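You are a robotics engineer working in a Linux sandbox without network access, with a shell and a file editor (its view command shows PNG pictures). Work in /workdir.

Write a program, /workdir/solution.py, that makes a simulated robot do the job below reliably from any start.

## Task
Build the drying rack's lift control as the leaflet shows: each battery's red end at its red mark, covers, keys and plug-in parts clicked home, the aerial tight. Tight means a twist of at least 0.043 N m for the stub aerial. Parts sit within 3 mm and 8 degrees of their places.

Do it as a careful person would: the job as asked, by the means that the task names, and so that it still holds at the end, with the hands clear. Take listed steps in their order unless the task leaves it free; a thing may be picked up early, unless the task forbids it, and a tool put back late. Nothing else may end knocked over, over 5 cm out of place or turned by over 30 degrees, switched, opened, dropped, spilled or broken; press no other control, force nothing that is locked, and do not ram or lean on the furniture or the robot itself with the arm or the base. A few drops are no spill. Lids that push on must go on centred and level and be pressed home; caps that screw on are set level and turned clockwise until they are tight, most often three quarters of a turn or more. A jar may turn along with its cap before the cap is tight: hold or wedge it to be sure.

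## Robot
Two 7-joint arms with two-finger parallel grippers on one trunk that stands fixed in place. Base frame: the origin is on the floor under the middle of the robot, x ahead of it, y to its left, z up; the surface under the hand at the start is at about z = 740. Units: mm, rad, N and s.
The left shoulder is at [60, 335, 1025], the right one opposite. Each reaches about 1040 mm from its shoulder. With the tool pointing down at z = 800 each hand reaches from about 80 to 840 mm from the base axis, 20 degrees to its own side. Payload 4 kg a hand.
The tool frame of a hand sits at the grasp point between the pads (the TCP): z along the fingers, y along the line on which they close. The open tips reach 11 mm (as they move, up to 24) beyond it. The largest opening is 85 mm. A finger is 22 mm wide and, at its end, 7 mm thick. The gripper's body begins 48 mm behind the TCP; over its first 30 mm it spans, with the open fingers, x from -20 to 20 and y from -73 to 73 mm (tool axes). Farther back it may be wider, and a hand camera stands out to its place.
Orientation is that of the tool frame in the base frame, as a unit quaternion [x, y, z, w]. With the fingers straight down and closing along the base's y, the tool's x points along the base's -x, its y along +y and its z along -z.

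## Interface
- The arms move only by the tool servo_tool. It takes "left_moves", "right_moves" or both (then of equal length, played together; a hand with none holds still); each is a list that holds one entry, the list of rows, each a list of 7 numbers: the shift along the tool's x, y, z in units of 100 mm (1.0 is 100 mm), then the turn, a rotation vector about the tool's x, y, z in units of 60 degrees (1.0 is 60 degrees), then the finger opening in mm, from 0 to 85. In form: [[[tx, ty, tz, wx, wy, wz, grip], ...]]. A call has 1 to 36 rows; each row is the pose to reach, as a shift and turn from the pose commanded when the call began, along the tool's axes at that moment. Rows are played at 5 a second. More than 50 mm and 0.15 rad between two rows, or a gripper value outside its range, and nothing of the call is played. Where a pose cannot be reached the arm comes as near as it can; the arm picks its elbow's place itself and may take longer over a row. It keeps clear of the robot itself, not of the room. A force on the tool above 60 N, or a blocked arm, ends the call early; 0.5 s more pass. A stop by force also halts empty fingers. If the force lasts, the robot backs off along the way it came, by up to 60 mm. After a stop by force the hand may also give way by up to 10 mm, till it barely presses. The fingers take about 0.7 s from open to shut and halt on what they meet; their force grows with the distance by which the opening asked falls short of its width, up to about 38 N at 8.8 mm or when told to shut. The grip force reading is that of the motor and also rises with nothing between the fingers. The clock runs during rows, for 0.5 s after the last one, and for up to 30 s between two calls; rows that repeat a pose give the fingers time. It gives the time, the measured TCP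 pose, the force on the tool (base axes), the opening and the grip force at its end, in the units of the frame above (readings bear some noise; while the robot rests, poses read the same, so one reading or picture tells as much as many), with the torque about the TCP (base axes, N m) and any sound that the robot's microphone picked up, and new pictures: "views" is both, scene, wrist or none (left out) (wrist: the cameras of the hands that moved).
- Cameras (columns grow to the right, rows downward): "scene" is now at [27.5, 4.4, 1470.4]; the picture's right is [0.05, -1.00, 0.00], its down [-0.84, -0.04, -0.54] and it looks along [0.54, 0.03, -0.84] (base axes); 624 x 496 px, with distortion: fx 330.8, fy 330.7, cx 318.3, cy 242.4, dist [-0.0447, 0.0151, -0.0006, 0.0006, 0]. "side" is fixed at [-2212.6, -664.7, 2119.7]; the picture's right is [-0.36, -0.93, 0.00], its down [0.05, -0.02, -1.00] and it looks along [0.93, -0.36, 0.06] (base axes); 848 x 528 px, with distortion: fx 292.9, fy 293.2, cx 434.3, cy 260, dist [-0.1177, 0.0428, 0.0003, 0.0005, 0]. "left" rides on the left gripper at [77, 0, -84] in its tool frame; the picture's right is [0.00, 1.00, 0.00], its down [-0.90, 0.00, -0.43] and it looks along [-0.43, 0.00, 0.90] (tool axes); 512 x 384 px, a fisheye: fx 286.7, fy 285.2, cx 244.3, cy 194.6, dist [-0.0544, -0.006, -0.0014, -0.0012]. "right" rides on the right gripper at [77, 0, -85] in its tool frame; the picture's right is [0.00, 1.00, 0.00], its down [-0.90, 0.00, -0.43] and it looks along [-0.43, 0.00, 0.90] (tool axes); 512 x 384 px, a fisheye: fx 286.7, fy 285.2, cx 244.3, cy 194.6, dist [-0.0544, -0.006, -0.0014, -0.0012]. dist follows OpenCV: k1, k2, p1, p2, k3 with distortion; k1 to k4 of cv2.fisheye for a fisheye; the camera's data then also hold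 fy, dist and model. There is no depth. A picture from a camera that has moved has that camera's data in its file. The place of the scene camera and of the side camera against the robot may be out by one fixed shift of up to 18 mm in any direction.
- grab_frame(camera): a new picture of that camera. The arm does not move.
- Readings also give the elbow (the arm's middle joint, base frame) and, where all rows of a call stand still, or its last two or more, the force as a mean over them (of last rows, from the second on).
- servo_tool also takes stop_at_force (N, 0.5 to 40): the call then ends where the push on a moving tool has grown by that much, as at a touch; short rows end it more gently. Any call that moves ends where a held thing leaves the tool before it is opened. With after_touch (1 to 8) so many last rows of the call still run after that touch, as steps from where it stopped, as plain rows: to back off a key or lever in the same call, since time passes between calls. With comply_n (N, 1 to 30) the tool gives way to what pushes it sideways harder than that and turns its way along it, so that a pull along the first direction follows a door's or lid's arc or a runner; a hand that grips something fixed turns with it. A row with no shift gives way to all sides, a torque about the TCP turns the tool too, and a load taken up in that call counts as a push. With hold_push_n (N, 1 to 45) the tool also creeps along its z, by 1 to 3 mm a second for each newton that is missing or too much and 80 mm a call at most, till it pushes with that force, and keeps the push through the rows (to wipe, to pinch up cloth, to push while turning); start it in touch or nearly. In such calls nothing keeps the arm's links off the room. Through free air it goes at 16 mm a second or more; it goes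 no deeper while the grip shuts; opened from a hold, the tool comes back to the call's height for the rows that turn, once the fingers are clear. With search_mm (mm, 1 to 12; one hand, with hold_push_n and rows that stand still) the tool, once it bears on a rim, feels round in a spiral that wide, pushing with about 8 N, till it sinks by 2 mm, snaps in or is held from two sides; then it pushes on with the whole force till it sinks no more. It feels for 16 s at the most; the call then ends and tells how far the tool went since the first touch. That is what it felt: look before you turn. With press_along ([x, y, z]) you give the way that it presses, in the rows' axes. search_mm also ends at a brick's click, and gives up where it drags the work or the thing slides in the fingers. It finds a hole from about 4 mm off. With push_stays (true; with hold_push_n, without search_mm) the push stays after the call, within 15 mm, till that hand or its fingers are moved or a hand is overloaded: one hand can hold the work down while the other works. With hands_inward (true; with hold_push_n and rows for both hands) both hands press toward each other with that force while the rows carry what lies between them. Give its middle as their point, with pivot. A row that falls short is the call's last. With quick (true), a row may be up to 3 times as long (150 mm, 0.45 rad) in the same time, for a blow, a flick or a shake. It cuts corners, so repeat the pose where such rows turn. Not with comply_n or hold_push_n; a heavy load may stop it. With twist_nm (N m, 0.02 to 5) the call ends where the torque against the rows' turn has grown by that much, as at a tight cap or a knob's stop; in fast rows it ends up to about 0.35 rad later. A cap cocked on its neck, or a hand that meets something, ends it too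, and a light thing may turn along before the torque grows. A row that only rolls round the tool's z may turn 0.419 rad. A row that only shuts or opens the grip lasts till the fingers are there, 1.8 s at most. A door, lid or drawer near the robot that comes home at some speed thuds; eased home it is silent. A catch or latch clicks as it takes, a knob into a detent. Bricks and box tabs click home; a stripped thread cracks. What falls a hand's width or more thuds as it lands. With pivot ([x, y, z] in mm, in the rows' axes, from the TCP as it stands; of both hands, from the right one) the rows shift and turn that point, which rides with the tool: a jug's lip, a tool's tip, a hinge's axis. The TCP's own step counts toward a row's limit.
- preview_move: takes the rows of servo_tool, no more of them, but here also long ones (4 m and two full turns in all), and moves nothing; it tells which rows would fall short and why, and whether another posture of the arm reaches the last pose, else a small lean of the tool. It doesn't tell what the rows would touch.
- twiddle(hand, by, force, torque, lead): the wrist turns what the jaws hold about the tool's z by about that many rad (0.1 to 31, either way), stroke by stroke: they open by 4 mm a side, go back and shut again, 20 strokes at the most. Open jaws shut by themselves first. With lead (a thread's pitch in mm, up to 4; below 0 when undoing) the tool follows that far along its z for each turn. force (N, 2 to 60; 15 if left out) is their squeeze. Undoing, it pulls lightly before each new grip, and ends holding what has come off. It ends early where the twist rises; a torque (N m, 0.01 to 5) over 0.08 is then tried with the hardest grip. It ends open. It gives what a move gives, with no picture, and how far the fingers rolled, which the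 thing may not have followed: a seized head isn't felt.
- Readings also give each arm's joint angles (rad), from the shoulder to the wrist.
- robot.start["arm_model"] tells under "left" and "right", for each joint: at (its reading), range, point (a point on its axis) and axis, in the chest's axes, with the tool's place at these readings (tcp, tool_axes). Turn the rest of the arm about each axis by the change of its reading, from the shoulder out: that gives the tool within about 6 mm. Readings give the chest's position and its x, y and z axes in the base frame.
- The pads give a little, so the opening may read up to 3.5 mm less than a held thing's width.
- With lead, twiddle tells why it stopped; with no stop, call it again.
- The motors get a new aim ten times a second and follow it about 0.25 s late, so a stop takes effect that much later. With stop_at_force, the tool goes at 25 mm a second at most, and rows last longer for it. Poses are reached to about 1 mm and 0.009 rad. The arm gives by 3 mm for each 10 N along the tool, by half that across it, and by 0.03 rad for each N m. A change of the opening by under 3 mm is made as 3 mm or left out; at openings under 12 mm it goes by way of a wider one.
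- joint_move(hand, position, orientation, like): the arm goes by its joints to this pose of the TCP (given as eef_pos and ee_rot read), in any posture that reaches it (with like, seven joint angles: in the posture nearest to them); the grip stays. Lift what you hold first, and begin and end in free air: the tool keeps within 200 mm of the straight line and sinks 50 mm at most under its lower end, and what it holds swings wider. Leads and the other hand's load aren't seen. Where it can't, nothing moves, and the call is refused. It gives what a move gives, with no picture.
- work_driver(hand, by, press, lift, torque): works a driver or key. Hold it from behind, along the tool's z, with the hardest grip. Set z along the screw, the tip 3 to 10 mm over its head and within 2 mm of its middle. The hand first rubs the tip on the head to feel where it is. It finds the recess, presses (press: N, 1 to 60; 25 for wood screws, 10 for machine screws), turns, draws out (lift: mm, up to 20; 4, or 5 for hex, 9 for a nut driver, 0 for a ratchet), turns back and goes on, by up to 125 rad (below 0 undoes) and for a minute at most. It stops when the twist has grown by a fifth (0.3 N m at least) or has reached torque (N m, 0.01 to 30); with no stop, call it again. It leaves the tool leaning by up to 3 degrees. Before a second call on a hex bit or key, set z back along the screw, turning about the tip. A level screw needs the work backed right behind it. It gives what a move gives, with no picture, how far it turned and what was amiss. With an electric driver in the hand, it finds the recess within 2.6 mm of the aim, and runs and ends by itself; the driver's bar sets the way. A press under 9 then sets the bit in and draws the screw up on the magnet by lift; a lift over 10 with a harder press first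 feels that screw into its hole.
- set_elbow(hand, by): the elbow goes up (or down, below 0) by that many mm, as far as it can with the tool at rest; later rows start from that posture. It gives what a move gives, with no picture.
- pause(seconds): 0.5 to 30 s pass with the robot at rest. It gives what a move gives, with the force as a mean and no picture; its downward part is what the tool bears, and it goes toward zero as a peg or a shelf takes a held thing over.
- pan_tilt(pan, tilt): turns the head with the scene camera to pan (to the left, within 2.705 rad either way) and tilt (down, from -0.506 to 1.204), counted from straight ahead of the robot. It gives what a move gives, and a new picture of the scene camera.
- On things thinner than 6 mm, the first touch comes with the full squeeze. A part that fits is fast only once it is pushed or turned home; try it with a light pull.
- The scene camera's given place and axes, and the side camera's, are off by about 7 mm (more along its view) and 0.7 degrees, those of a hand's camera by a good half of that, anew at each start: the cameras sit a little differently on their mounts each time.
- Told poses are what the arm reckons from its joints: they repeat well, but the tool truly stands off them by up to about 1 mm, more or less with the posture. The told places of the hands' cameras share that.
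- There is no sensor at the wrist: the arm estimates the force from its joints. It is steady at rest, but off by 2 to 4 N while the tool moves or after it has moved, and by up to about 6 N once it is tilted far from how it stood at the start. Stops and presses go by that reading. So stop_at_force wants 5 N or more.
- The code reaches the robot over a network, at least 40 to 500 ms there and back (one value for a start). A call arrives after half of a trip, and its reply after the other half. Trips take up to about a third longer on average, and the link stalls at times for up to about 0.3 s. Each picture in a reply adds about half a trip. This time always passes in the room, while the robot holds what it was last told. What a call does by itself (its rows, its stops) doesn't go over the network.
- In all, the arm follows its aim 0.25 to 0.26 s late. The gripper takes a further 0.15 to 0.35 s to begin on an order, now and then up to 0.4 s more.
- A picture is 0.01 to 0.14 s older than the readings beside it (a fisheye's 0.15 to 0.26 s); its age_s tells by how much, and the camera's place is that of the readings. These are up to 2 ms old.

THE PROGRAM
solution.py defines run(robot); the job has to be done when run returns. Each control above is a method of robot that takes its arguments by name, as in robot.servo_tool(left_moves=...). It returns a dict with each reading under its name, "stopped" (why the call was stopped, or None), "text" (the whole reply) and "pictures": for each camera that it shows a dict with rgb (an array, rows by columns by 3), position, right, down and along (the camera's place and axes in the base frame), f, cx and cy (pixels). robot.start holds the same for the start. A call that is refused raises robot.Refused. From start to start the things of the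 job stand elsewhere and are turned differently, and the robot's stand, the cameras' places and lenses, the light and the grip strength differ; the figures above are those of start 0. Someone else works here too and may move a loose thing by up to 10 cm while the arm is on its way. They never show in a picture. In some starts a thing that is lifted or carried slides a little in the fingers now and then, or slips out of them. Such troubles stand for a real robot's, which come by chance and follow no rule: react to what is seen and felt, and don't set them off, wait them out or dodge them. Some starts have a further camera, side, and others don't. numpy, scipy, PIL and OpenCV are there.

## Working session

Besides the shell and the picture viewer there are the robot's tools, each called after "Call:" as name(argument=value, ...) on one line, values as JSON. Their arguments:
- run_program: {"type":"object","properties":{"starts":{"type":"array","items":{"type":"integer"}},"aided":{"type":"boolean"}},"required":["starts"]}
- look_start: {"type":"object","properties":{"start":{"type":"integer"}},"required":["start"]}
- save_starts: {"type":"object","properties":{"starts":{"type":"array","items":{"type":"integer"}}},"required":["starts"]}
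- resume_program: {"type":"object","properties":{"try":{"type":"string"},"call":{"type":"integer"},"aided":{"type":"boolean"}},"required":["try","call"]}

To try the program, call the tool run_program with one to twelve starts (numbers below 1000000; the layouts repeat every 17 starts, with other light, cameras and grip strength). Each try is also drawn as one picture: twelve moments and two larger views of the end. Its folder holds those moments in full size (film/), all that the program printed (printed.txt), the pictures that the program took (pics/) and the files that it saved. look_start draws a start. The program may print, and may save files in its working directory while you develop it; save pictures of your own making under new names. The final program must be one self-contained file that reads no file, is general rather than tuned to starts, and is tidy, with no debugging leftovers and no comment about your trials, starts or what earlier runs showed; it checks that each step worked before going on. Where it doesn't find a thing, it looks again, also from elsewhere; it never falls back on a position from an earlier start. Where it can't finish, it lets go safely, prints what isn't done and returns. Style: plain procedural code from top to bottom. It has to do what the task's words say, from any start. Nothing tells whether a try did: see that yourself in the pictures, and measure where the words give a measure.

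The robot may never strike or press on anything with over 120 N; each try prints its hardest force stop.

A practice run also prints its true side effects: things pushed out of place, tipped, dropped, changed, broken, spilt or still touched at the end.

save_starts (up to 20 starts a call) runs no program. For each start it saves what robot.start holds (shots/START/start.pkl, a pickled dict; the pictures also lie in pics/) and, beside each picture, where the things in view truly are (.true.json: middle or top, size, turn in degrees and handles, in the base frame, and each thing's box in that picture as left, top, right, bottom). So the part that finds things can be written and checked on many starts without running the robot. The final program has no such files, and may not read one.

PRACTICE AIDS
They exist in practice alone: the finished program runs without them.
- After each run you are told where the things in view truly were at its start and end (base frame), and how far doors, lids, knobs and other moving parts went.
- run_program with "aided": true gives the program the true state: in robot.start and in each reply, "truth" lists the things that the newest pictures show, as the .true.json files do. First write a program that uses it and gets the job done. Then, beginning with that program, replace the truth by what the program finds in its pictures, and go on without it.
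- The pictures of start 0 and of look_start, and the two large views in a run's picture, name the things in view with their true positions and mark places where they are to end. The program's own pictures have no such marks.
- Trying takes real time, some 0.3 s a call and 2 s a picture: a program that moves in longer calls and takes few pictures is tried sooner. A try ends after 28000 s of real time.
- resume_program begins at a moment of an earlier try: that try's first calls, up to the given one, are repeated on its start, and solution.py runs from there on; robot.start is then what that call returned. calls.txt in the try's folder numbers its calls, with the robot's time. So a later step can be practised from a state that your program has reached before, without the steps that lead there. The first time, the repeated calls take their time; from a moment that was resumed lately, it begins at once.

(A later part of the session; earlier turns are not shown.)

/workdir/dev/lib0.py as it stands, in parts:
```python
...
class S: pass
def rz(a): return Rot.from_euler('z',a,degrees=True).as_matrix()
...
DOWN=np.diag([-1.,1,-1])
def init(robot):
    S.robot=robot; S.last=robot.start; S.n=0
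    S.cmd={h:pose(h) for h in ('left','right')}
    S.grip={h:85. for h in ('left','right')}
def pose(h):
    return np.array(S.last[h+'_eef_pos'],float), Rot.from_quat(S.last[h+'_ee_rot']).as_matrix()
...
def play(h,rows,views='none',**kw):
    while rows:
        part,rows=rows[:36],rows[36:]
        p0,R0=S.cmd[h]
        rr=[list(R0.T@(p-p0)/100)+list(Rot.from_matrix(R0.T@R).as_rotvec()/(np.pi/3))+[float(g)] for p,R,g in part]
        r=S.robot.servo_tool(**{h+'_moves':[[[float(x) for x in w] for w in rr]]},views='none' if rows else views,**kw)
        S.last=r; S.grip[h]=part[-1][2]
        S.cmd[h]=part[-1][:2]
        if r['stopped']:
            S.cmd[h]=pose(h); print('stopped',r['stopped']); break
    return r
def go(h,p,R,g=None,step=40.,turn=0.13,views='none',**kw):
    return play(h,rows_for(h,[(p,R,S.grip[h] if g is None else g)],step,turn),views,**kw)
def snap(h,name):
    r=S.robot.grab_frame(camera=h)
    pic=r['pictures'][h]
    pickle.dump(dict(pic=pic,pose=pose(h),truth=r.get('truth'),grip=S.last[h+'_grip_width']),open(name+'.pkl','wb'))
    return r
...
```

View /tmp/a.png

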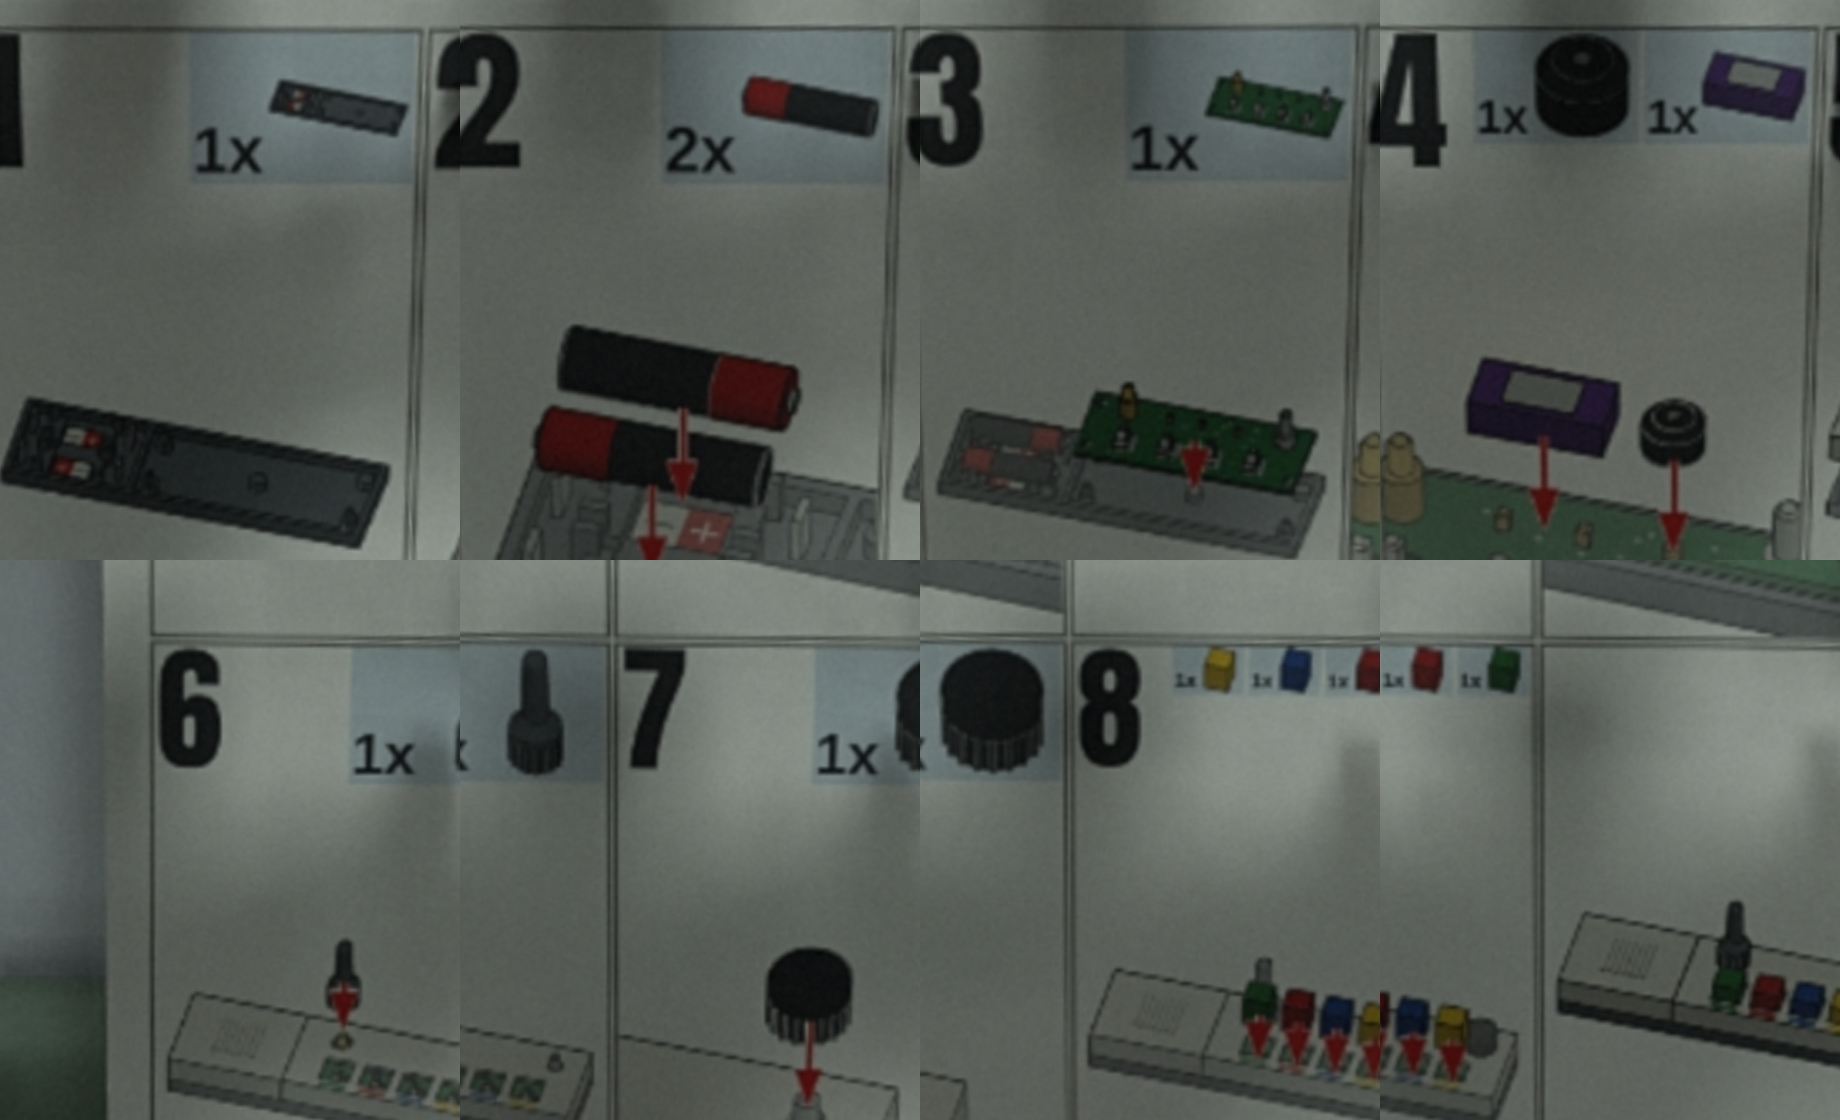

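View /tmp/b.png

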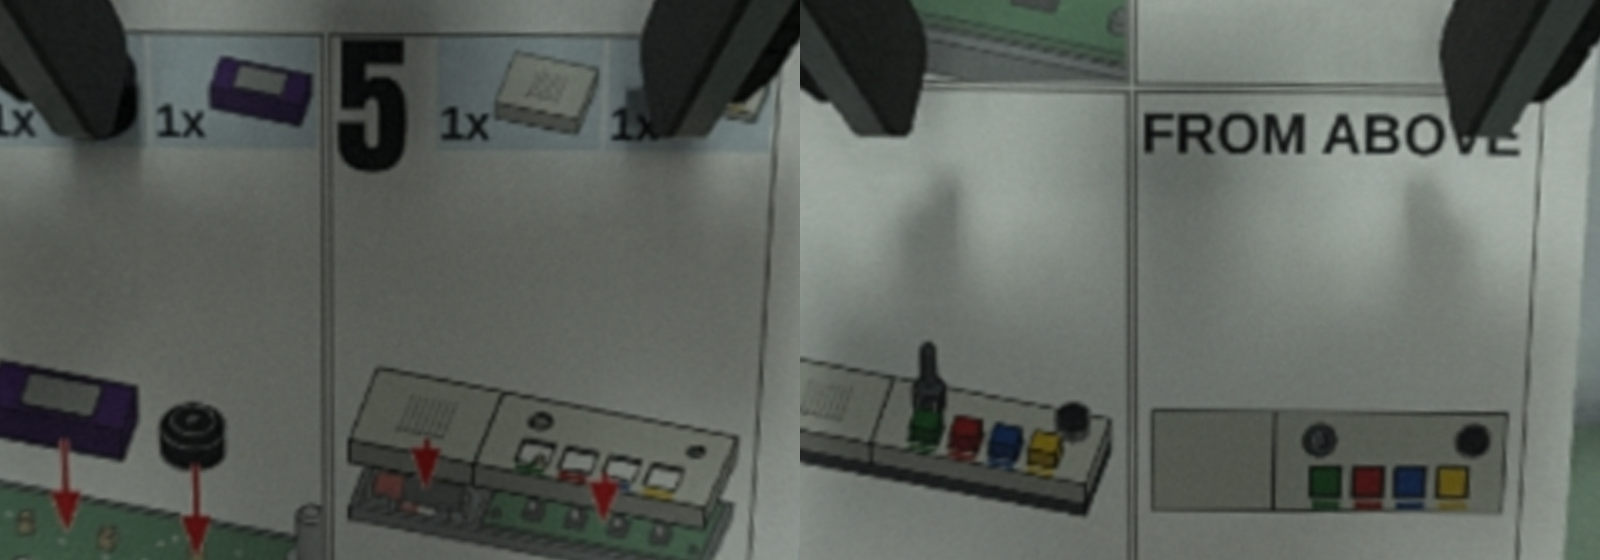

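```bash
cd /workdir; python3 - <<'EOF'
s=open('dev/lib0.py').read()
s=s.replace("""            S.cmd[h]=pose(h); print('stopped',r['stopped']); break
""","""            S.cmd[h]=pose(h); print('stopped',r['stopped']); break
        if np.linalg.norm(S.cmd[h][0]-pose(h)[0])>3 and not kw:
            print('short',np.round(S.cmd[h][0]-pose(h)[0],1),r['text'][:200].replace('\\n',' | ')); S.cmd[h]=pose(h)
""")
s+='''
def T(name,k=0):
    return [t for t in S.truth if t['name']==name][k]
'''
open('dev/lib0.py','w').write(s)
EOF
cat dev/lib0.py > solution.py; cat >> solution.py <<'EOF'
def run(robot):
    init(robot); S.truth=robot.start['truth']
    go('right',[400,-420,1050],DOWN)
    h='left'
    go(h,[480,100,950],DOWN)
    def views(h,name,c,yaws,ds=((25,45),(70,25))):
        for yaw in yaws:
            R=rz(yaw)@DOWN
            for j,(off,z) in enumerate(ds):
                p=np.array([c[0],c[1],740+z+20])+rz(yaw)@np.array([off,0,0])
                go(h,p,R); e=pose(h)[0]-p
                snap(h,'%s_%d_%d'%(name,yaw,j))
        print(name,S.last['clock'],np.round(e,1),S.last[h+'_joint angles'])
    c=np.array(T('control back shell')['centre']); a=rz(-52)[:,0]
    views(h,'bay',c-a*65,(-20,45,130),((0,25),(70,25)))
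    views(h,'shell',c+a*35,(130,45,-20),((0,25),(60,45)))
    views(h,'bat',T('battery',1)['centre'],(-20,),((0,25),(60,25)))
    views(h,'brest',T('battery rest')['centre'],(-20,45),((0,25),(60,25)))
    views(h,'green',T('green key cap')['centre'],(-20,70,160,250),((0,10),(70,10)))
    views(h,'board',T('circuit board')['centre'],(301,211,121,31),((-20,25),(70,35)))
    views(h,'buzzer',T('buzzer')['centre'],(31,121),((0,10),(70,10)))
    views(h,'plate',T('control face plate')['centre'],(231,141,51,-20),((-20,25),(70,35)))
    go(h,[450,100,1000],DOWN); go(h,[400,350,1050],DOWN)
    h='right'
    go(h,[480,-200,950],DOWN)
    views(h,'radio',T('radio module')['centre'],(0,-90,-180),((0,10),(70,10)))
    views(h,'blue',T('blue key cap')['centre'],(-187,-97,-7),((0,10),(70,10)))
    views(h,'wheel',T('dimmer wheel')['centre'],(0,-90),((0,10),(70,10)))
    views(h,'aerial',T('stub aerial')['centre'],(-83,7),((0,10),(70,10)))
    views(h,'cover',T('battery cover')['centre'],(-15,-75),((-10,20),(70,20)))
    # precision test
    for i in range(3):
        tgt=np.array([500.+i*30,-150+i*40,850.]); R=rz(-20*i)@DOWN
        go(h,tgt,R)
        for k in range(4):
            p,Q=pose(h); e=tgt-p; er=Rot.from_matrix(R@Q.T).as_rotvec()
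            print('prec',i,k,np.round(e,2),np.round(np.degrees(er),2),S.last[h+'_contact_force'],S.last['clock'])
            go(h,S.cmd[h][0]+e,Rot.from_rotvec(er).as_matrix()@S.cmd[h][1])
    print(S.last['text'])
EOF
```

```text
(no output)
```

Call:
run_program(starts=[0], aided=true)

```text
start 0: the program ran to its end; ended at 194 s after 160 calls; force stops 0; side effects: none; picture: runs/004_start0/film.png
truly, at the start (base frame, mm): control back shell middle [583.0, 55.0, 748.0], turned -52.0 degrees; battery middle [371.0, 180.0, 747.0], turned 112.0 degrees; battery middle [501.0, 151.0, 747.0], turned 48.0 degrees; circuit board middle [327.0, 49.0, 753.0], turned -59.0 degrees; radio module middle [442.0, -130.0, 745.0], turned -6.0 degrees; buzzer middle [385.0, -53.0, 745.0], turned 7.0 degrees; control face plate middle [486.0, -63.0, 749.0], turned -39.0 degrees; battery cover middle [743.0, -134.0, 749.0], turned 75.0 degrees; dimmer wheel middle [598.0, -154.0, 747.0], turned 104.0 degrees; stub aerial middle [642.0, -104.0, 748.0], turned 97.0 degrees; green key cap middle [455.0, 63.0, 748.0], turned 70.0 degrees; red key cap middle [715.0, -35.0, 748.0], turned 31.0 degrees; blue key cap middle [541.0, -172.0, 748.0], turned -97.0 degrees; yellow key cap middle [564.0, -251.0, 748.0], turned -38.0 degrees; control leaflet middle [678.0, 140.0, 887.0], turned -45.0 degrees; battery rest middle [444.0, 189.0, 743.0], turned -45.0 degrees
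truly, at the end (base frame, mm): control back shell middle [583.0, 55.0, 748.0], turned -52.0 degrees; battery middle [371.0, 180.0, 747.0], turned 112.0 degrees; battery middle [501.0, 151.0, 747.0], turned 48.0 degrees; circuit board middle [308.0, 53.0, 753.0], turned -72.0 degrees; radio module middle [442.0, -130.0, 745.0], turned -6.0 degrees; buzzer middle [385.0, -53.0, 745.0], turned 7.0 degrees; control face plate middle [486.0, -63.0, 749.0], turned -39.0 degrees; battery cover middle [743.0, -134.0, 749.0], turned 75.0 degrees; dimmer wheel middle [598.0, -154.0, 747.0], turned 104.0 degrees; stub aerial middle [641.0, -105.0, 748.0], turned 139.0 degrees; green key cap middle [455.0, 63.0, 748.0], turned 70.0 degrees; red key cap middle [715.0, -35.0, 748.0], turned 31.0 degrees; blue key cap middle [541.0, -172.0, 748.0], turned -97.0 degrees; yellow key cap middle [564.0, -251.0, 748.0], turned -38.0 degrees; control leaflet middle [668.0, 162.0, 887.0], turned -45.0 degrees; board rest middle [378.0, 109.0, 744.0], turned -44.0 degrees
-0.716, 0.866, -1.356]
board 84.0 [-0.3  0.1 -0.4] [0.386, 0.651, -0.365, 1.953, 0.382, 0.613, 1.604]
buzzer 94.0 [-0.3  0.5 -0.4] [0.883, 0.696, 0.07, 1.897, -0.087, 0.555, 0.276]
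plate 115.5 [-0.5 -0.4 -2. ] [0.513, 1.1, -0.504, 0.96, 0.485, 1.192, 2.538]
radio 137.8 [-0.1  0.4  0.2] [0.611, 0.616, 0.063, 2.114, -0.096, 0.41, -0.473]
blue 151.5 [-0.2  0.5 -0.2] [-0.105, 1.052, -0.742, 1.347, 0.745, 1.03, 2.253]
wheel 159.4 [0.4 0.  0.2] [-0.047, 0.923, -0.436, 1.45, 0.459, 0.871, 1.035]
aerial 168.1 [-0.1  0.7 -0.1] [0.162, 1.299, -0.75, 0.651, 0.738, 1.358, 2.667]
short [ 42.1 -10.5  -0.4] clock: 172.0 | left_eef_pos: [402.0, 349.2, 1050.4] | left_ee_rot: [0.001, 1.0, 0.003, -0.003] | left_contact_force: [1.1, 1.0, -1.9] | left_moment: [-0.22, 0.23, 0.02] | left_grip_width: 85.2 | left_finger_force
cover 176.3 [0.3 0.6 0.1] [0.075, 1.328, -0.588, 0.454, 0.574, 1.431, 1.511]
prec 0 0 [ 0.5 -0.7 -0.2] [0.11 0.23 0.  ] [2.7, 0.4, 1.5] 179.5
prec 0 1 [-0.9  0.6  0.2] [ 0.11 -0.11  0.11] [2.1, 1.0, 1.6] 180.5
prec 0 2 [ 0.1 -0.6  0.3] [0.11 0.   0.11] [2.3, 0.6, 0.9] 181.4
prec 0 3 [0. 0. 0.] [-0.46 -0.11  0.11] [1.6, 1.3, 1.5] 182.6
prec 1 0 [-0.1 -0.9  1. ] [ 0.07 -0.25 -0.08] [0.0, 0.9, 1.3] 185.0
prec 1 1 [ 0.3  0.2 -1. ] [-0.07  0.25  0.15] [0.2, 0.9, 0.5] 185.9
prec 1 2 [-0.5  0.3  0.3] [-0.07  0.25  0.15] [0.1, 0.9, 0.7] 186.8
prec 1 3 [0.5 0.5 0.2] [-0.06 -0.34 -0.3 ] [0.3, 1.1, 0.7] 187.7
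prec 2 0 [ 0.  -0.2  0.4] [ 0.18 -0.19  0.24] [-0.6, 1.5, 0.9] 189.9
prec 2 1 [ 0.3 -0.2  0.3] [0.   0.   0.24] [-0.6, 1.2, 1.1] 190.8
prec 2 2 [-0.3 -0.3 -0.7] [ 0.    0.   -0.27] [-0.7, 0.5, 0.7] 191.8
prec 2 3 [-0.4  0.   0.5] [ 0.    0.   -0.27] [-0.7, 0.6, 1.1] 192.7
clock: 193.6
left_eef_pos: [402.0, 349.2, 1050.4]
left_ee_rot: [0.001, 1.0, 0.003, -0.003]
left_contact_force: [1.7, 0.0, -0.3]
left_moment: [-0.08, 0.28, 0.0]
left_grip_width: 85.2
left_finger_force: 0.1
left_joint angles: [-0.766, 0.166, -0.827, 1.721, 0.131, 1.314, 3.056]
left_elbow: [102.0, 380.0, 1441.0]
right_eef_pos: [559.1, -69.8, 850.1]
right_ee_rot: [0.344, 0.939, 0.0, 0.0]
right_contact_force: [-0.7, 0.3, 0.7]
right_moment: [0.0, -0.07, 0.11]
right_grip_width: 85.2
right_finger_force: 0.1
right_joint angles: [0.101, 0.916, -0.763, 1.325, 0.644, 1.152, 1.515]
right_elbow: [390.0, -303.8, 1284.1]
right joints allow a turn about the tool's z of: [5.585, -1.745]
chest position: [0.2, 0.0, 1024.9]
chest axes: [[1.0, 0.0, 0.0], [0.0, 1.0, 0.0], [0.0, 0.0, 1.0]]
head pan, tilt: [0.054, 1.002]
```

```bash
cd /workdir; cat > dev/mont.py <<'EOF'
import cv2,numpy as np,pickle,glob,sys
def load(p): return pickle.load(open(p,'rb'))
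def project(pic,P):
    P=np.asarray(P,float).reshape(-1,3)
    R=np.array([pic['right'],pic['down'],pic['along']]); c=(P-pic['position'])@R.T
    r=np.hypot(c[:,0],c[:,1]); th=np.arctan2(r,c[:,2]); k=pic['dist']
    td=th*(1+k[0]*th**2+k[1]*th**4+k[2]*th**6+k[3]*th**8); s=td/np.maximum(r,1e-9)
    return np.stack([pic['cx']+pic['f']*c[:,0]*s,pic['cy']+pic['fy']*c[:,1]*s],1)
def virt(pic,c,wmm,W,H,gamma=0.7):
    c=np.array(c,float); a=c-pic['position']; d=np.linalg.norm(a); a/=d
    r=np.cross(a,[0,0,1.]) if abs(a[2])<0.97 else -np.array(pic['right'])
    r=r-a*(r@a); r/=np.linalg.norm(r); dn=np.cross(a,r)
    u,v=np.meshgrid((np.arange(W)-W/2)*wmm/W,(np.arange(H)-H/2)*wmm/W)
    uv=project(pic,c+u[...,None]*r+v[...,None]*dn).reshape(H,W,2).astype(np.float32)
    im=cv2.remap(pic['rgb'][...,::-1],uv[...,0],uv[...,1],cv2.INTER_CUBIC)
    return (255*(im/255.)**gamma).astype(np.uint8)
def grid(ims,n):
    ims=list(ims)
    while len(ims)%n: ims.append(ims[0]*0)
    return np.vstack([np.hstack(ims[i:i+n]) for i in range(0,len(ims),n)])
EOF
python3 -c "
import sys; sys.path.insert(0,'dev')
from mont import *
import os
fs=sorted(glob.glob('runs/004_start0/*.pkl'),key=os.path.getmtime)
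c=np.array([583,55,748.])-65*np.array([np.cos(np.radians(-52)),np.sin(np.radians(-52)),0])
ims=[virt(load(f)['pic'],c,100,600,480,0.55) for f in sorted(glob.glob('runs/004_start0/bay*.pkl'))]
cv2.imwrite('/tmp/a.png',grid(ims,3))
for f in sorted(fs):
    t={x['name']:x for x in load(f)['truth']}
    print(os.path.basename(f),[t[n]['centre'][:2]+[t[n]['yaw']] for n in ('control leaflet','circuit board','stub aerial') if n in t]) if any(k in f for k in('bay','shell','board_')) else 0
"
```

```text
bay_-20_0.pkl [[678.0, 140.0, -45.0], [327.0, 49.0, -59.0], [642.0, -104.0, 97.0]]
bay_-20_1.pkl [[698.0, 144.0, -45.0], [327.0, 49.0, -59.0], [642.0, -104.0, 97.0]]
bay_130_0.pkl [[666.0, 164.0, -45.0], [327.0, 49.0, -59.0], [641.0, -105.0, 139.0]]
bay_130_1.pkl [[327.0, 49.0, -59.0], [641.0, -105.0, 139.0]]
bay_45_0.pkl [[689.0, 141.0, -45.0], [327.0, 49.0, -59.0], [642.0, -104.0, 97.0]]
bay_45_1.pkl [[703.0, 155.0, -45.0], [327.0, 49.0, -59.0], [642.0, -104.0, 97.0]]
board_121_0.pkl [[308.0, 53.0, -72.0], [641.0, -105.0, 139.0]]
board_121_1.pkl [[308.0, 53.0, -72.0], [641.0, -105.0, 139.0]]
board_211_0.pkl [[308.0, 53.0, -72.0], [641.0, -105.0, 139.0]]
board_211_1.pkl [[308.0, 53.0, -72.0], [641.0, -105.0, 139.0]]
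board_301_0.pkl [[308.0, 53.0, -72.0], [641.0, -105.0, 139.0]]
board_301_1.pkl [[308.0, 53.0, -72.0], [641.0, -105.0, 139.0]]
board_31_0.pkl [[308.0, 53.0, -72.0], [641.0, -105.0, 139.0]]
board_31_1.pkl [[308.0, 53.0, -72.0], [641.0, -105.0, 139.0]]
shell_-20_0.pkl [[666.0, 164.0, -45.0], [327.0, 49.0, -59.0], [641.0, -105.0, 139.0]]
shell_-20_1.pkl [[666.0, 164.0, -45.0], [327.0, 49.0, -59.0], [641.0, -105.0, 139.0]]
shell_130_0.pkl [[666.0, 164.0, -45.0], [327.0, 49.0, -59.0], [641.0, -105.0, 139.0]]
shell_130_1.pkl [[666.0, 164.0, -45.0], [327.0, 49.0, -59.0], [641.0, -105.0, 139.0]]
shell_45_0.pkl [[666.0, 164.0, -45.0], [327.0, 49.0, -59.0], [641.0, -105.0, 139.0]]
shell_45_1.pkl [[666.0, 164.0, -45.0], [327.0, 49.0, -59.0], [641.0, -105.0, 139.0]]
```

View /tmp/a.png

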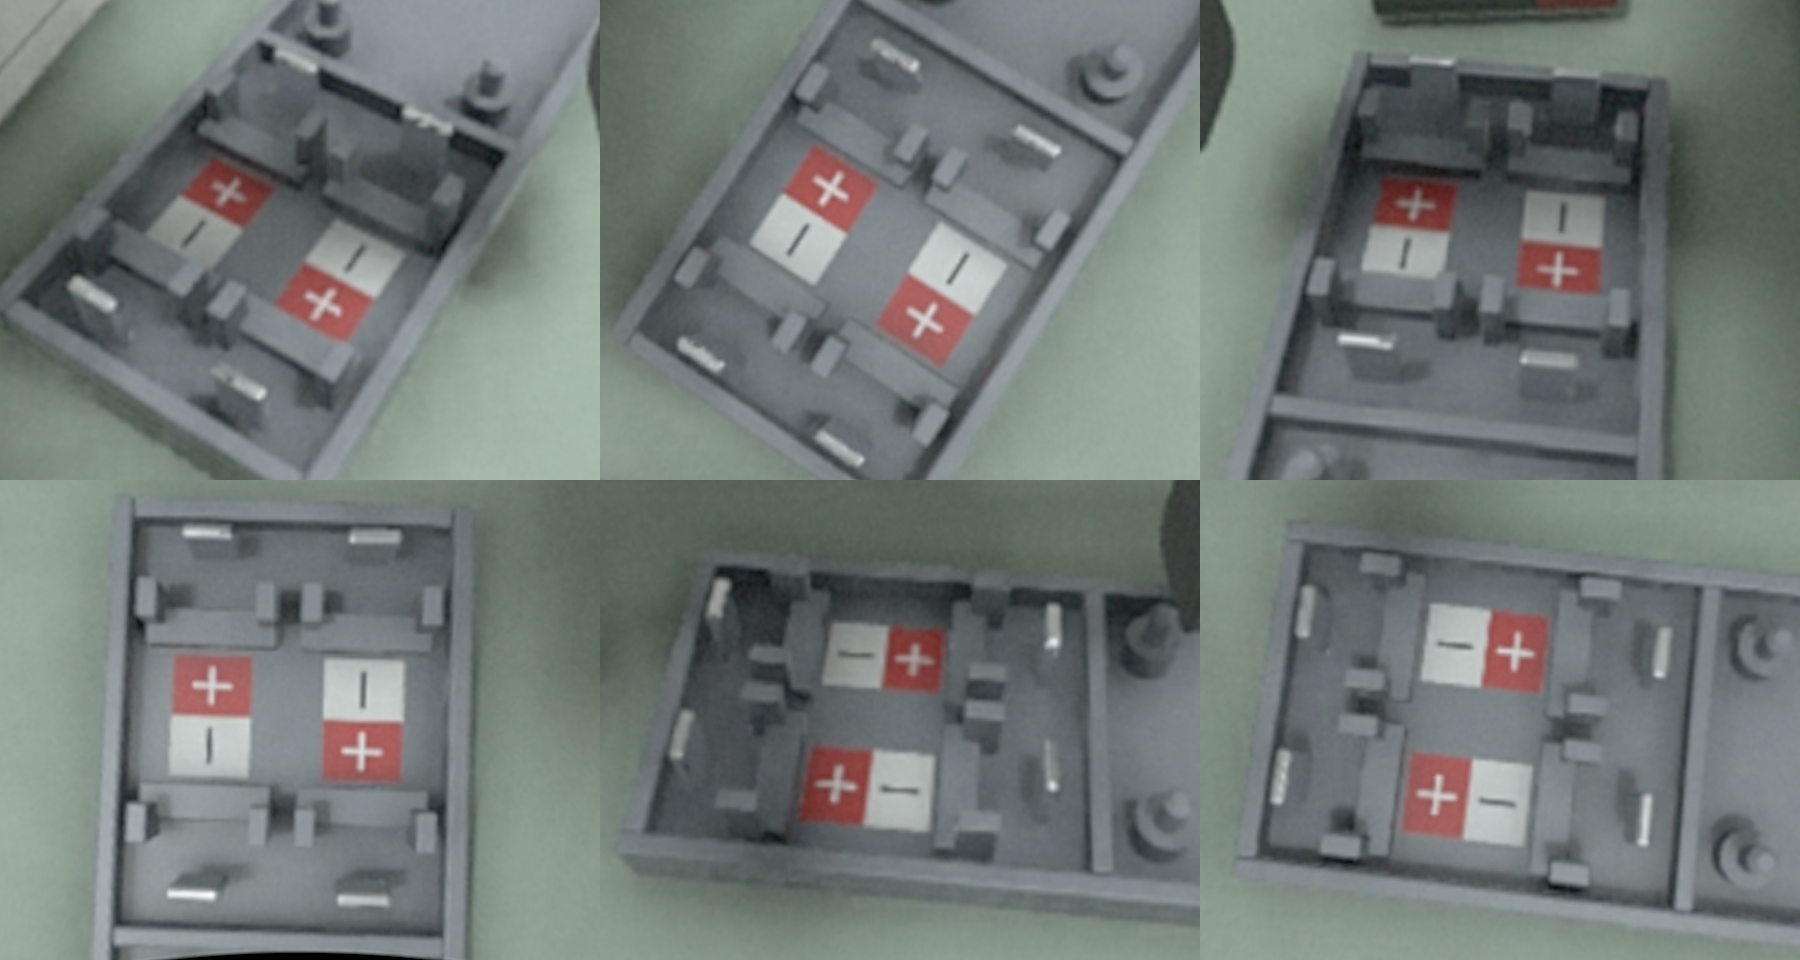

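```bash
cd /workdir; cat > dev/show.py <<'EOF'
import sys; sys.path.insert(0,'/workdir/dev')
from mont import *
def tv(pat,name,w,W,H,k=0,off=(0,0,0),g=0.6):
    out=[]
    for f in sorted(glob.glob(pat)):
        d=load(f); t=[x for x in d['truth'] if x['name']==name][k]
        a=np.radians(t['yaw']); c=np.array(t['centre'])+np.array([[np.cos(a),-np.sin(a),0],[np.sin(a),np.cos(a),0],[0,0,1]])@off
        out.append(virt(d['pic'],c,w,W,H,g))
    return out
EOF
python3 -c "
import sys; sys.path.insert(0,'dev')
from show import *
D='runs/004_start0/'
cv2.imwrite('/tmp/a.png',grid(tv(D+'shell*','control back shell',150,600,450,off=(35,0,0))+tv(D+'plate_[25]*','control face plate',150,600,450)[:3],3))
cv2.imwrite('/tmp/b.png',grid(tv(D+'board_*_1*','circuit board',135,900,520),2))
cv2.imwrite('/tmp/c.png',grid(tv(D+'green*','green key cap',40,230,230)+tv(D+'blue*','blue key cap',40,230,230)+tv(D+'buzzer*','buzzer',40,230,230)+tv(D+'radio*','radio module',45,230,230)+tv(D+'wheel*','dimmer wheel',40,230,230)+tv(D+'aerial*','stub aerial',60,230,230),8))
"
```

```text
(no output)
```

View /tmp/a.png

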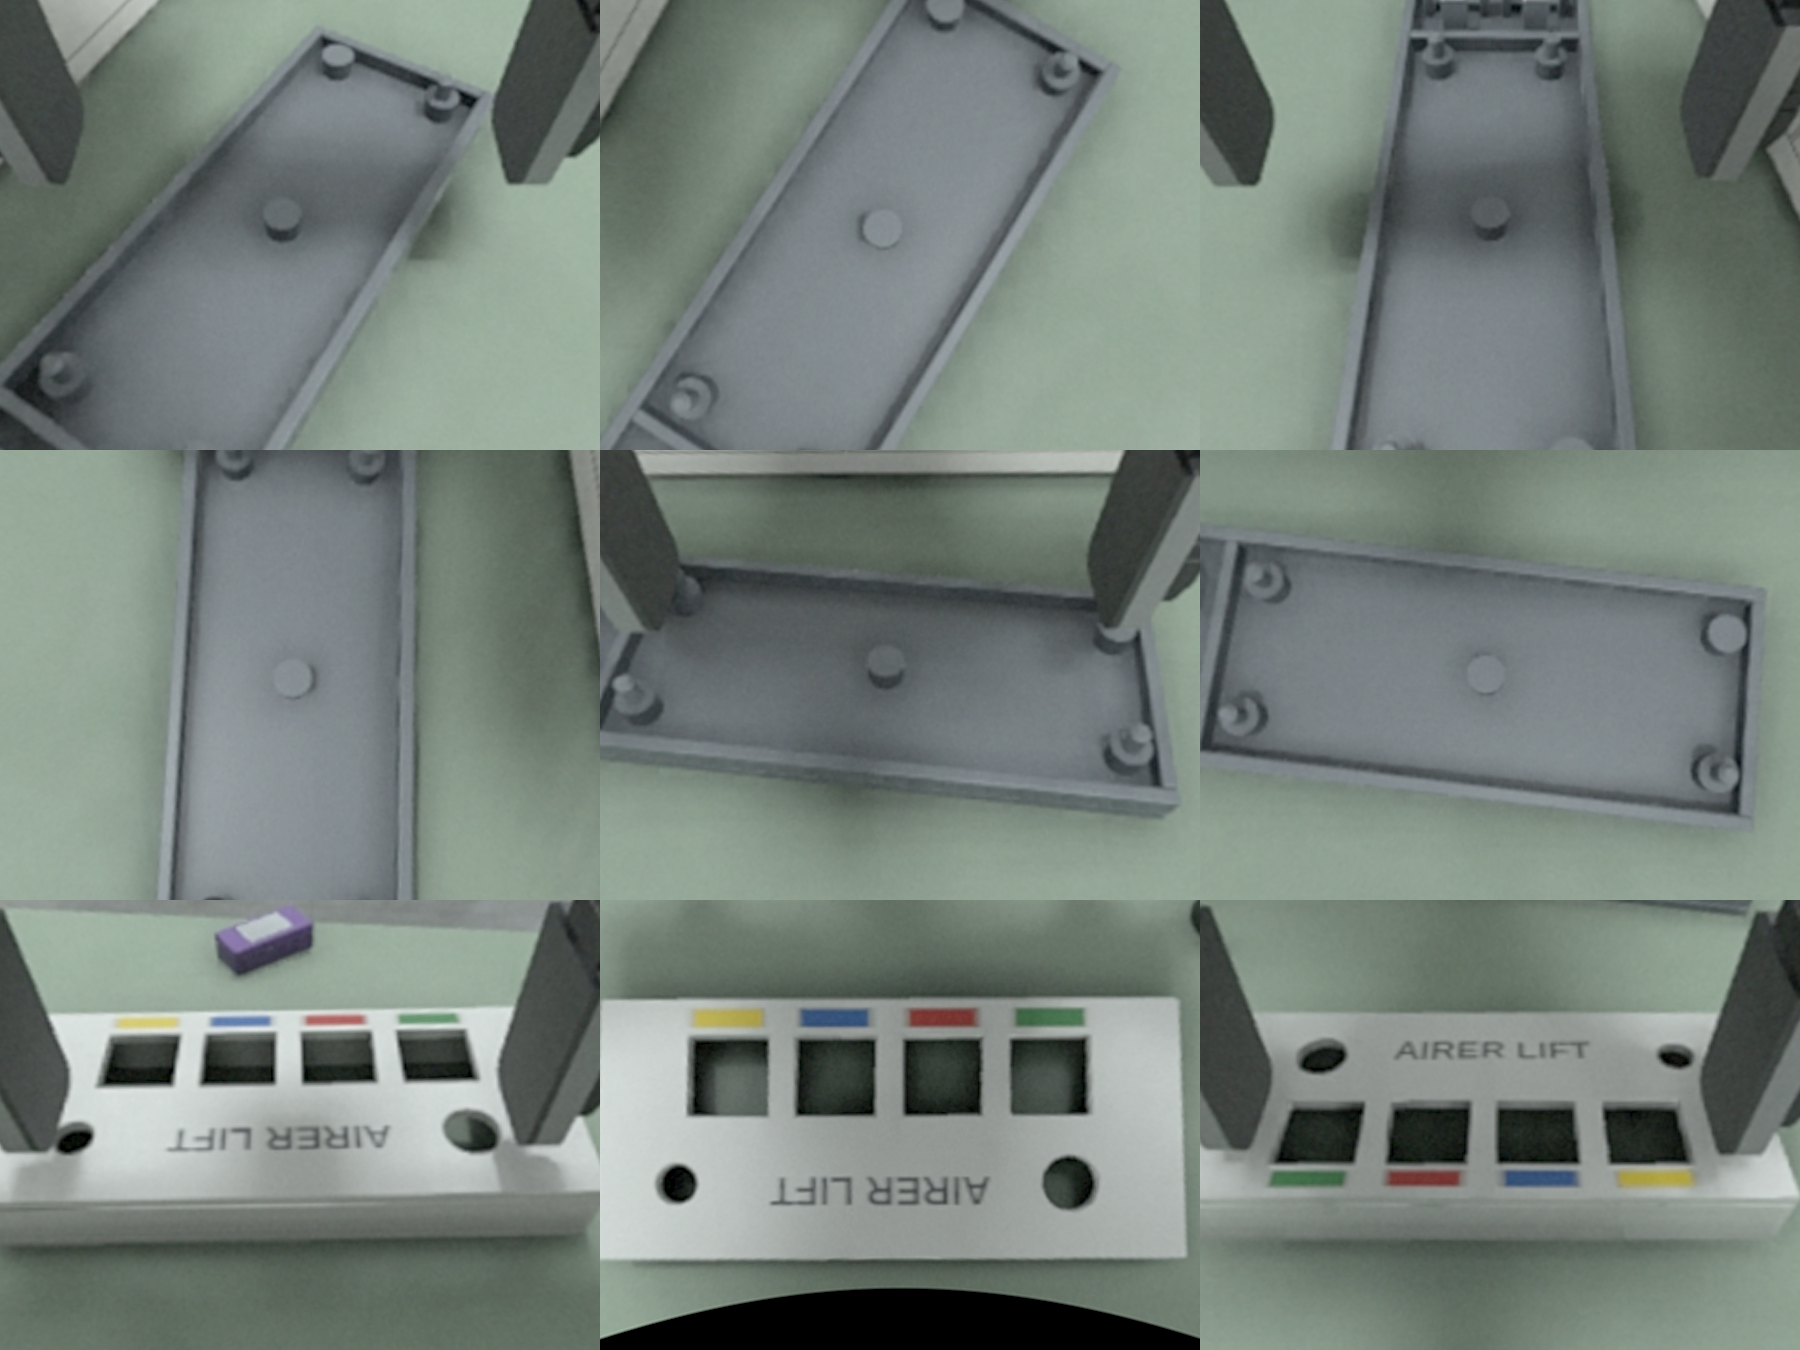

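View /tmp/b.png

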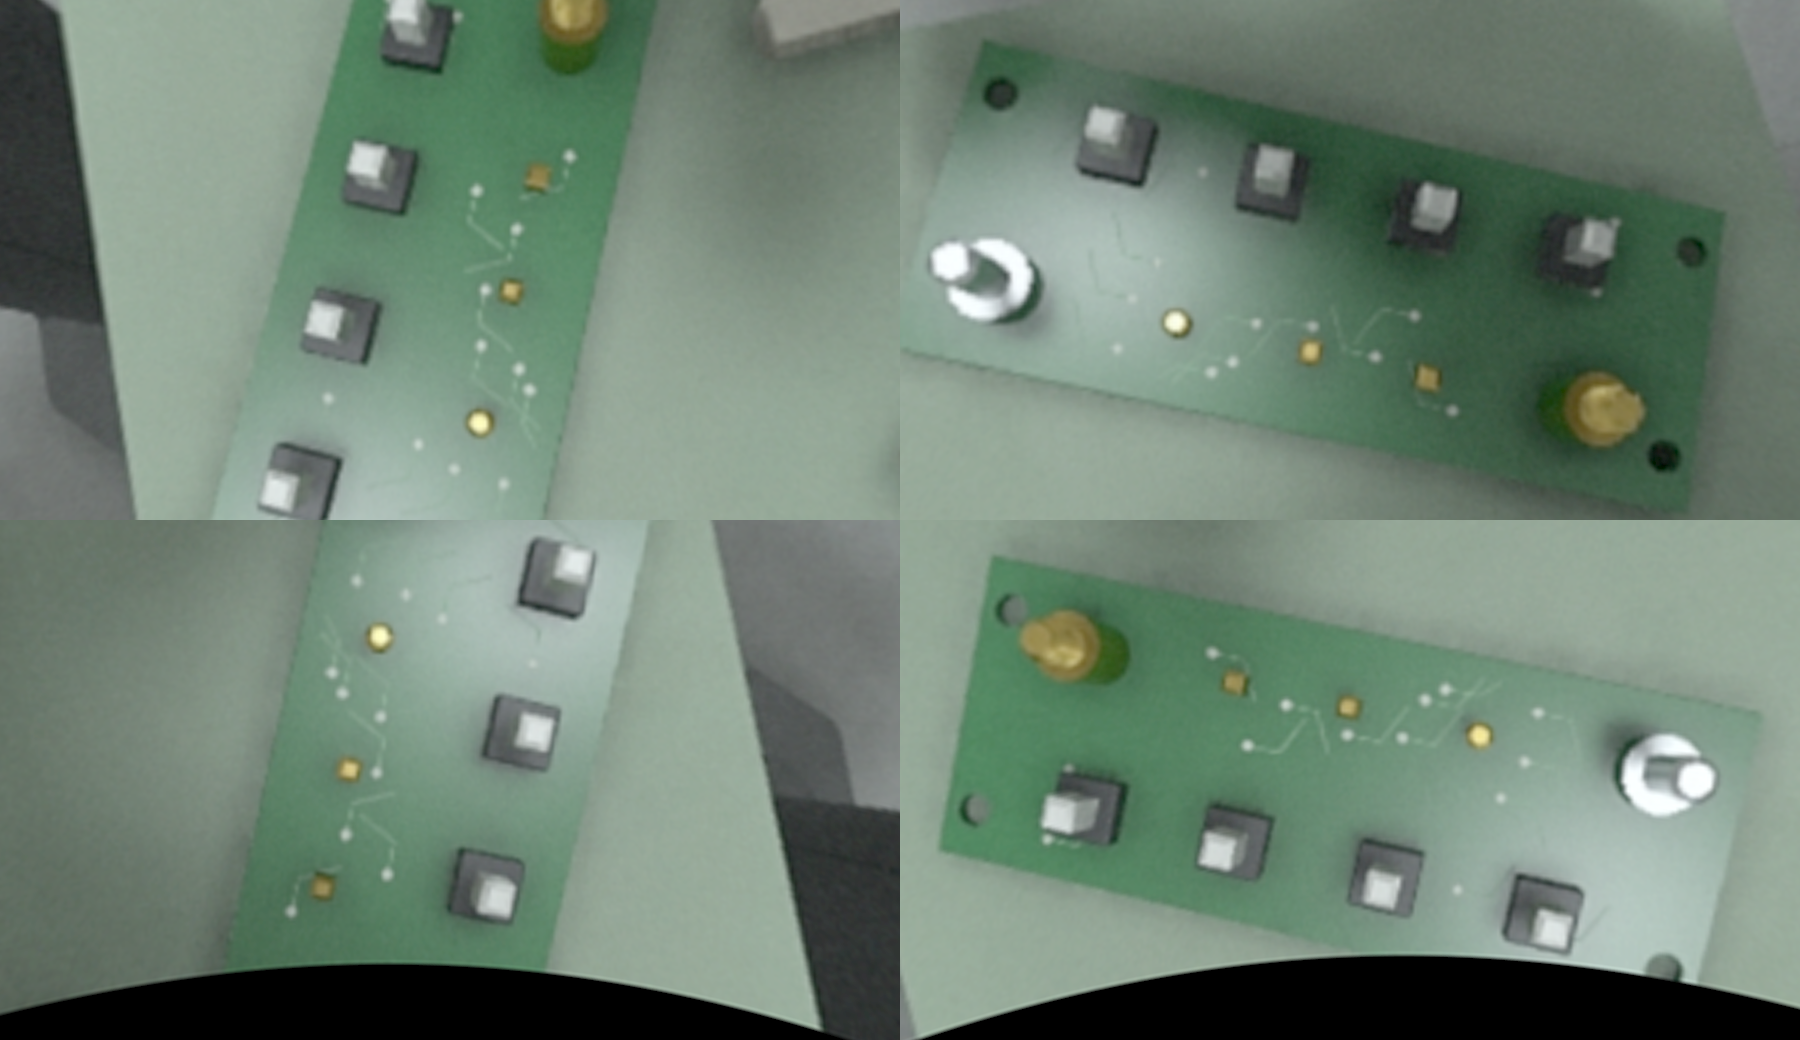

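View /tmp/c.png

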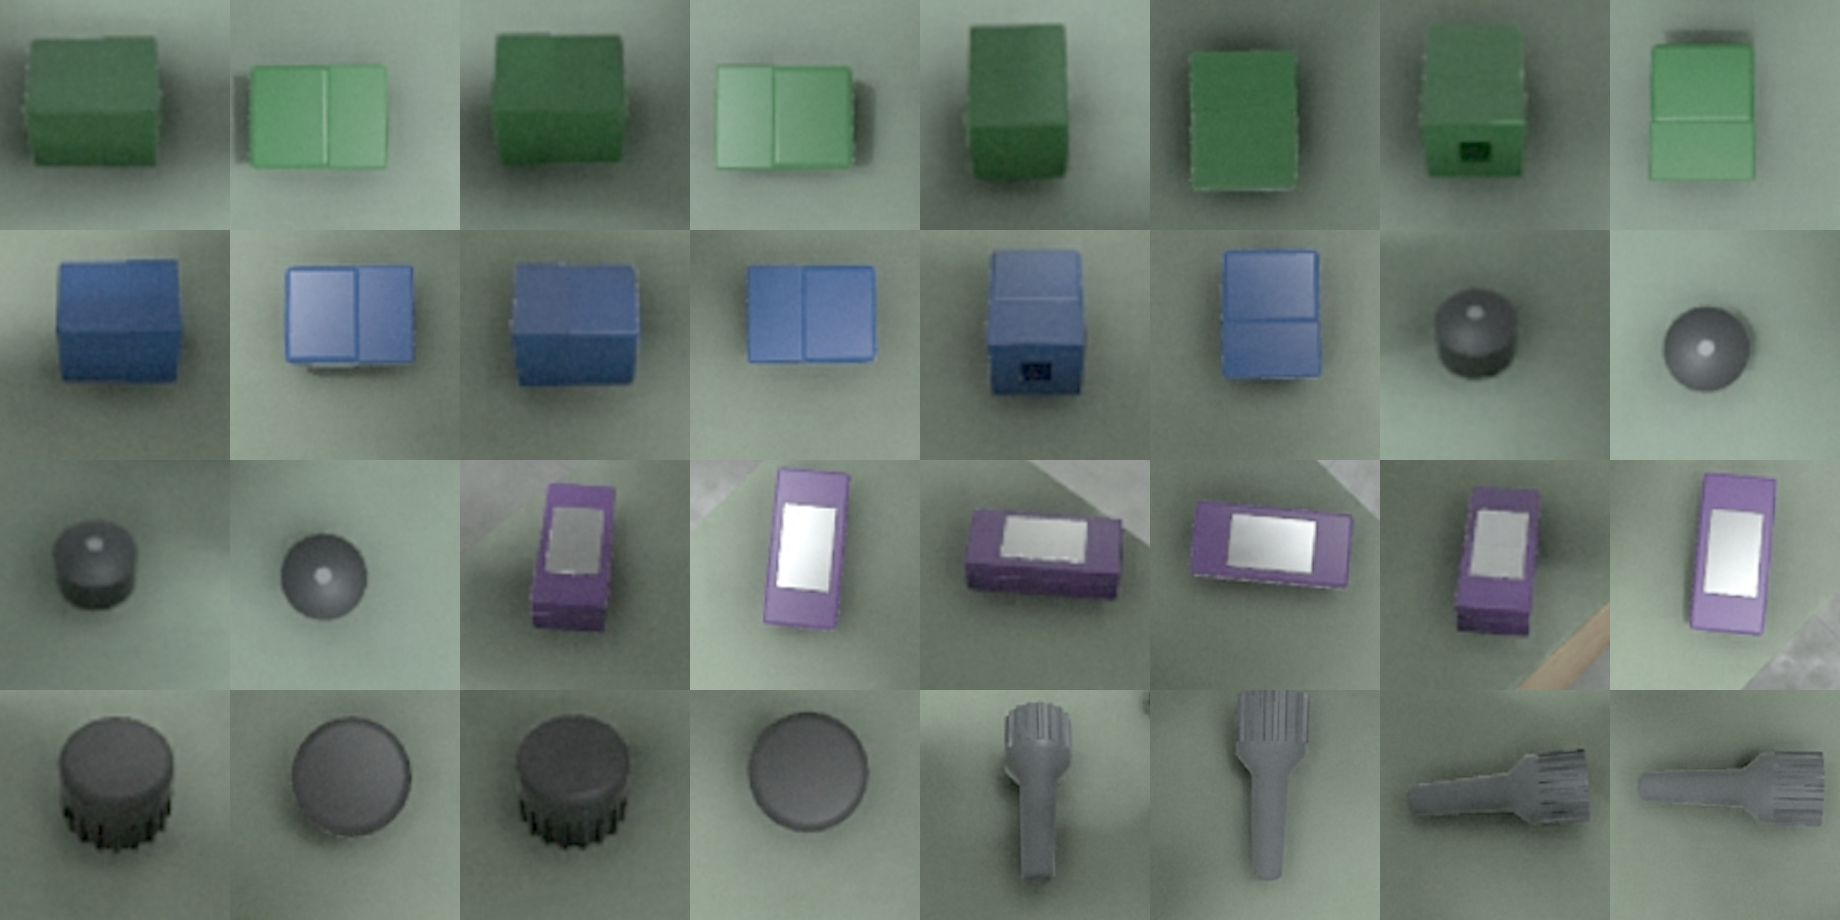

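```bash
cd /workdir; python3 -c "
import sys; sys.path.insert(0,'dev')
from show import *
import json
D='runs/004_start0/'
cv2.imwrite('/tmp/a.png',grid(tv(D+'cover*','battery cover',110,380,340,g=1)+tv(D+'bat_*','battery',70,380,340,k=1)+tv(D+'brest*','battery rest',110,380,340),5))
ims=[]
for i in range(17):
    d=load(f'shots/{i}/start.pkl'); T={}
    for c in ['scene','left','right']:
        for t in json.load(open(f'shots/{i}/pics/000_{c}.true.json'))['things']: T[t['name']]=t
    for n,w in (('control back shell',210),('control face plate',150)):
        t=T[n]; c=np.array(t['centre']); c[2]=744 if 'shell' in n else 757
        pic=min((d['pictures'][h] for h in('left','right')),key=lambda p:np.linalg.norm(project(p,c)[0]-[244,170]))
        a=np.radians(t['yaw']); u,v=np.meshgrid((np.arange(310)-155)*w/310,-(np.arange(130)-65)*w/310)
        P=c+u[...,None]*[np.cos(a),np.sin(a),0]+v[...,None]*[-np.sin(a),np.cos(a),0]
        uv=project(pic,P).reshape(130,310,2).astype(np.float32)
        ims.append(cv2.remap(pic['rgb'][...,::-1],uv[...,0],uv[...,1],cv2.INTER_CUBIC))
cv2.imwrite('/tmp/b.png',grid(ims,6))
"
```

```text
(no output)
```

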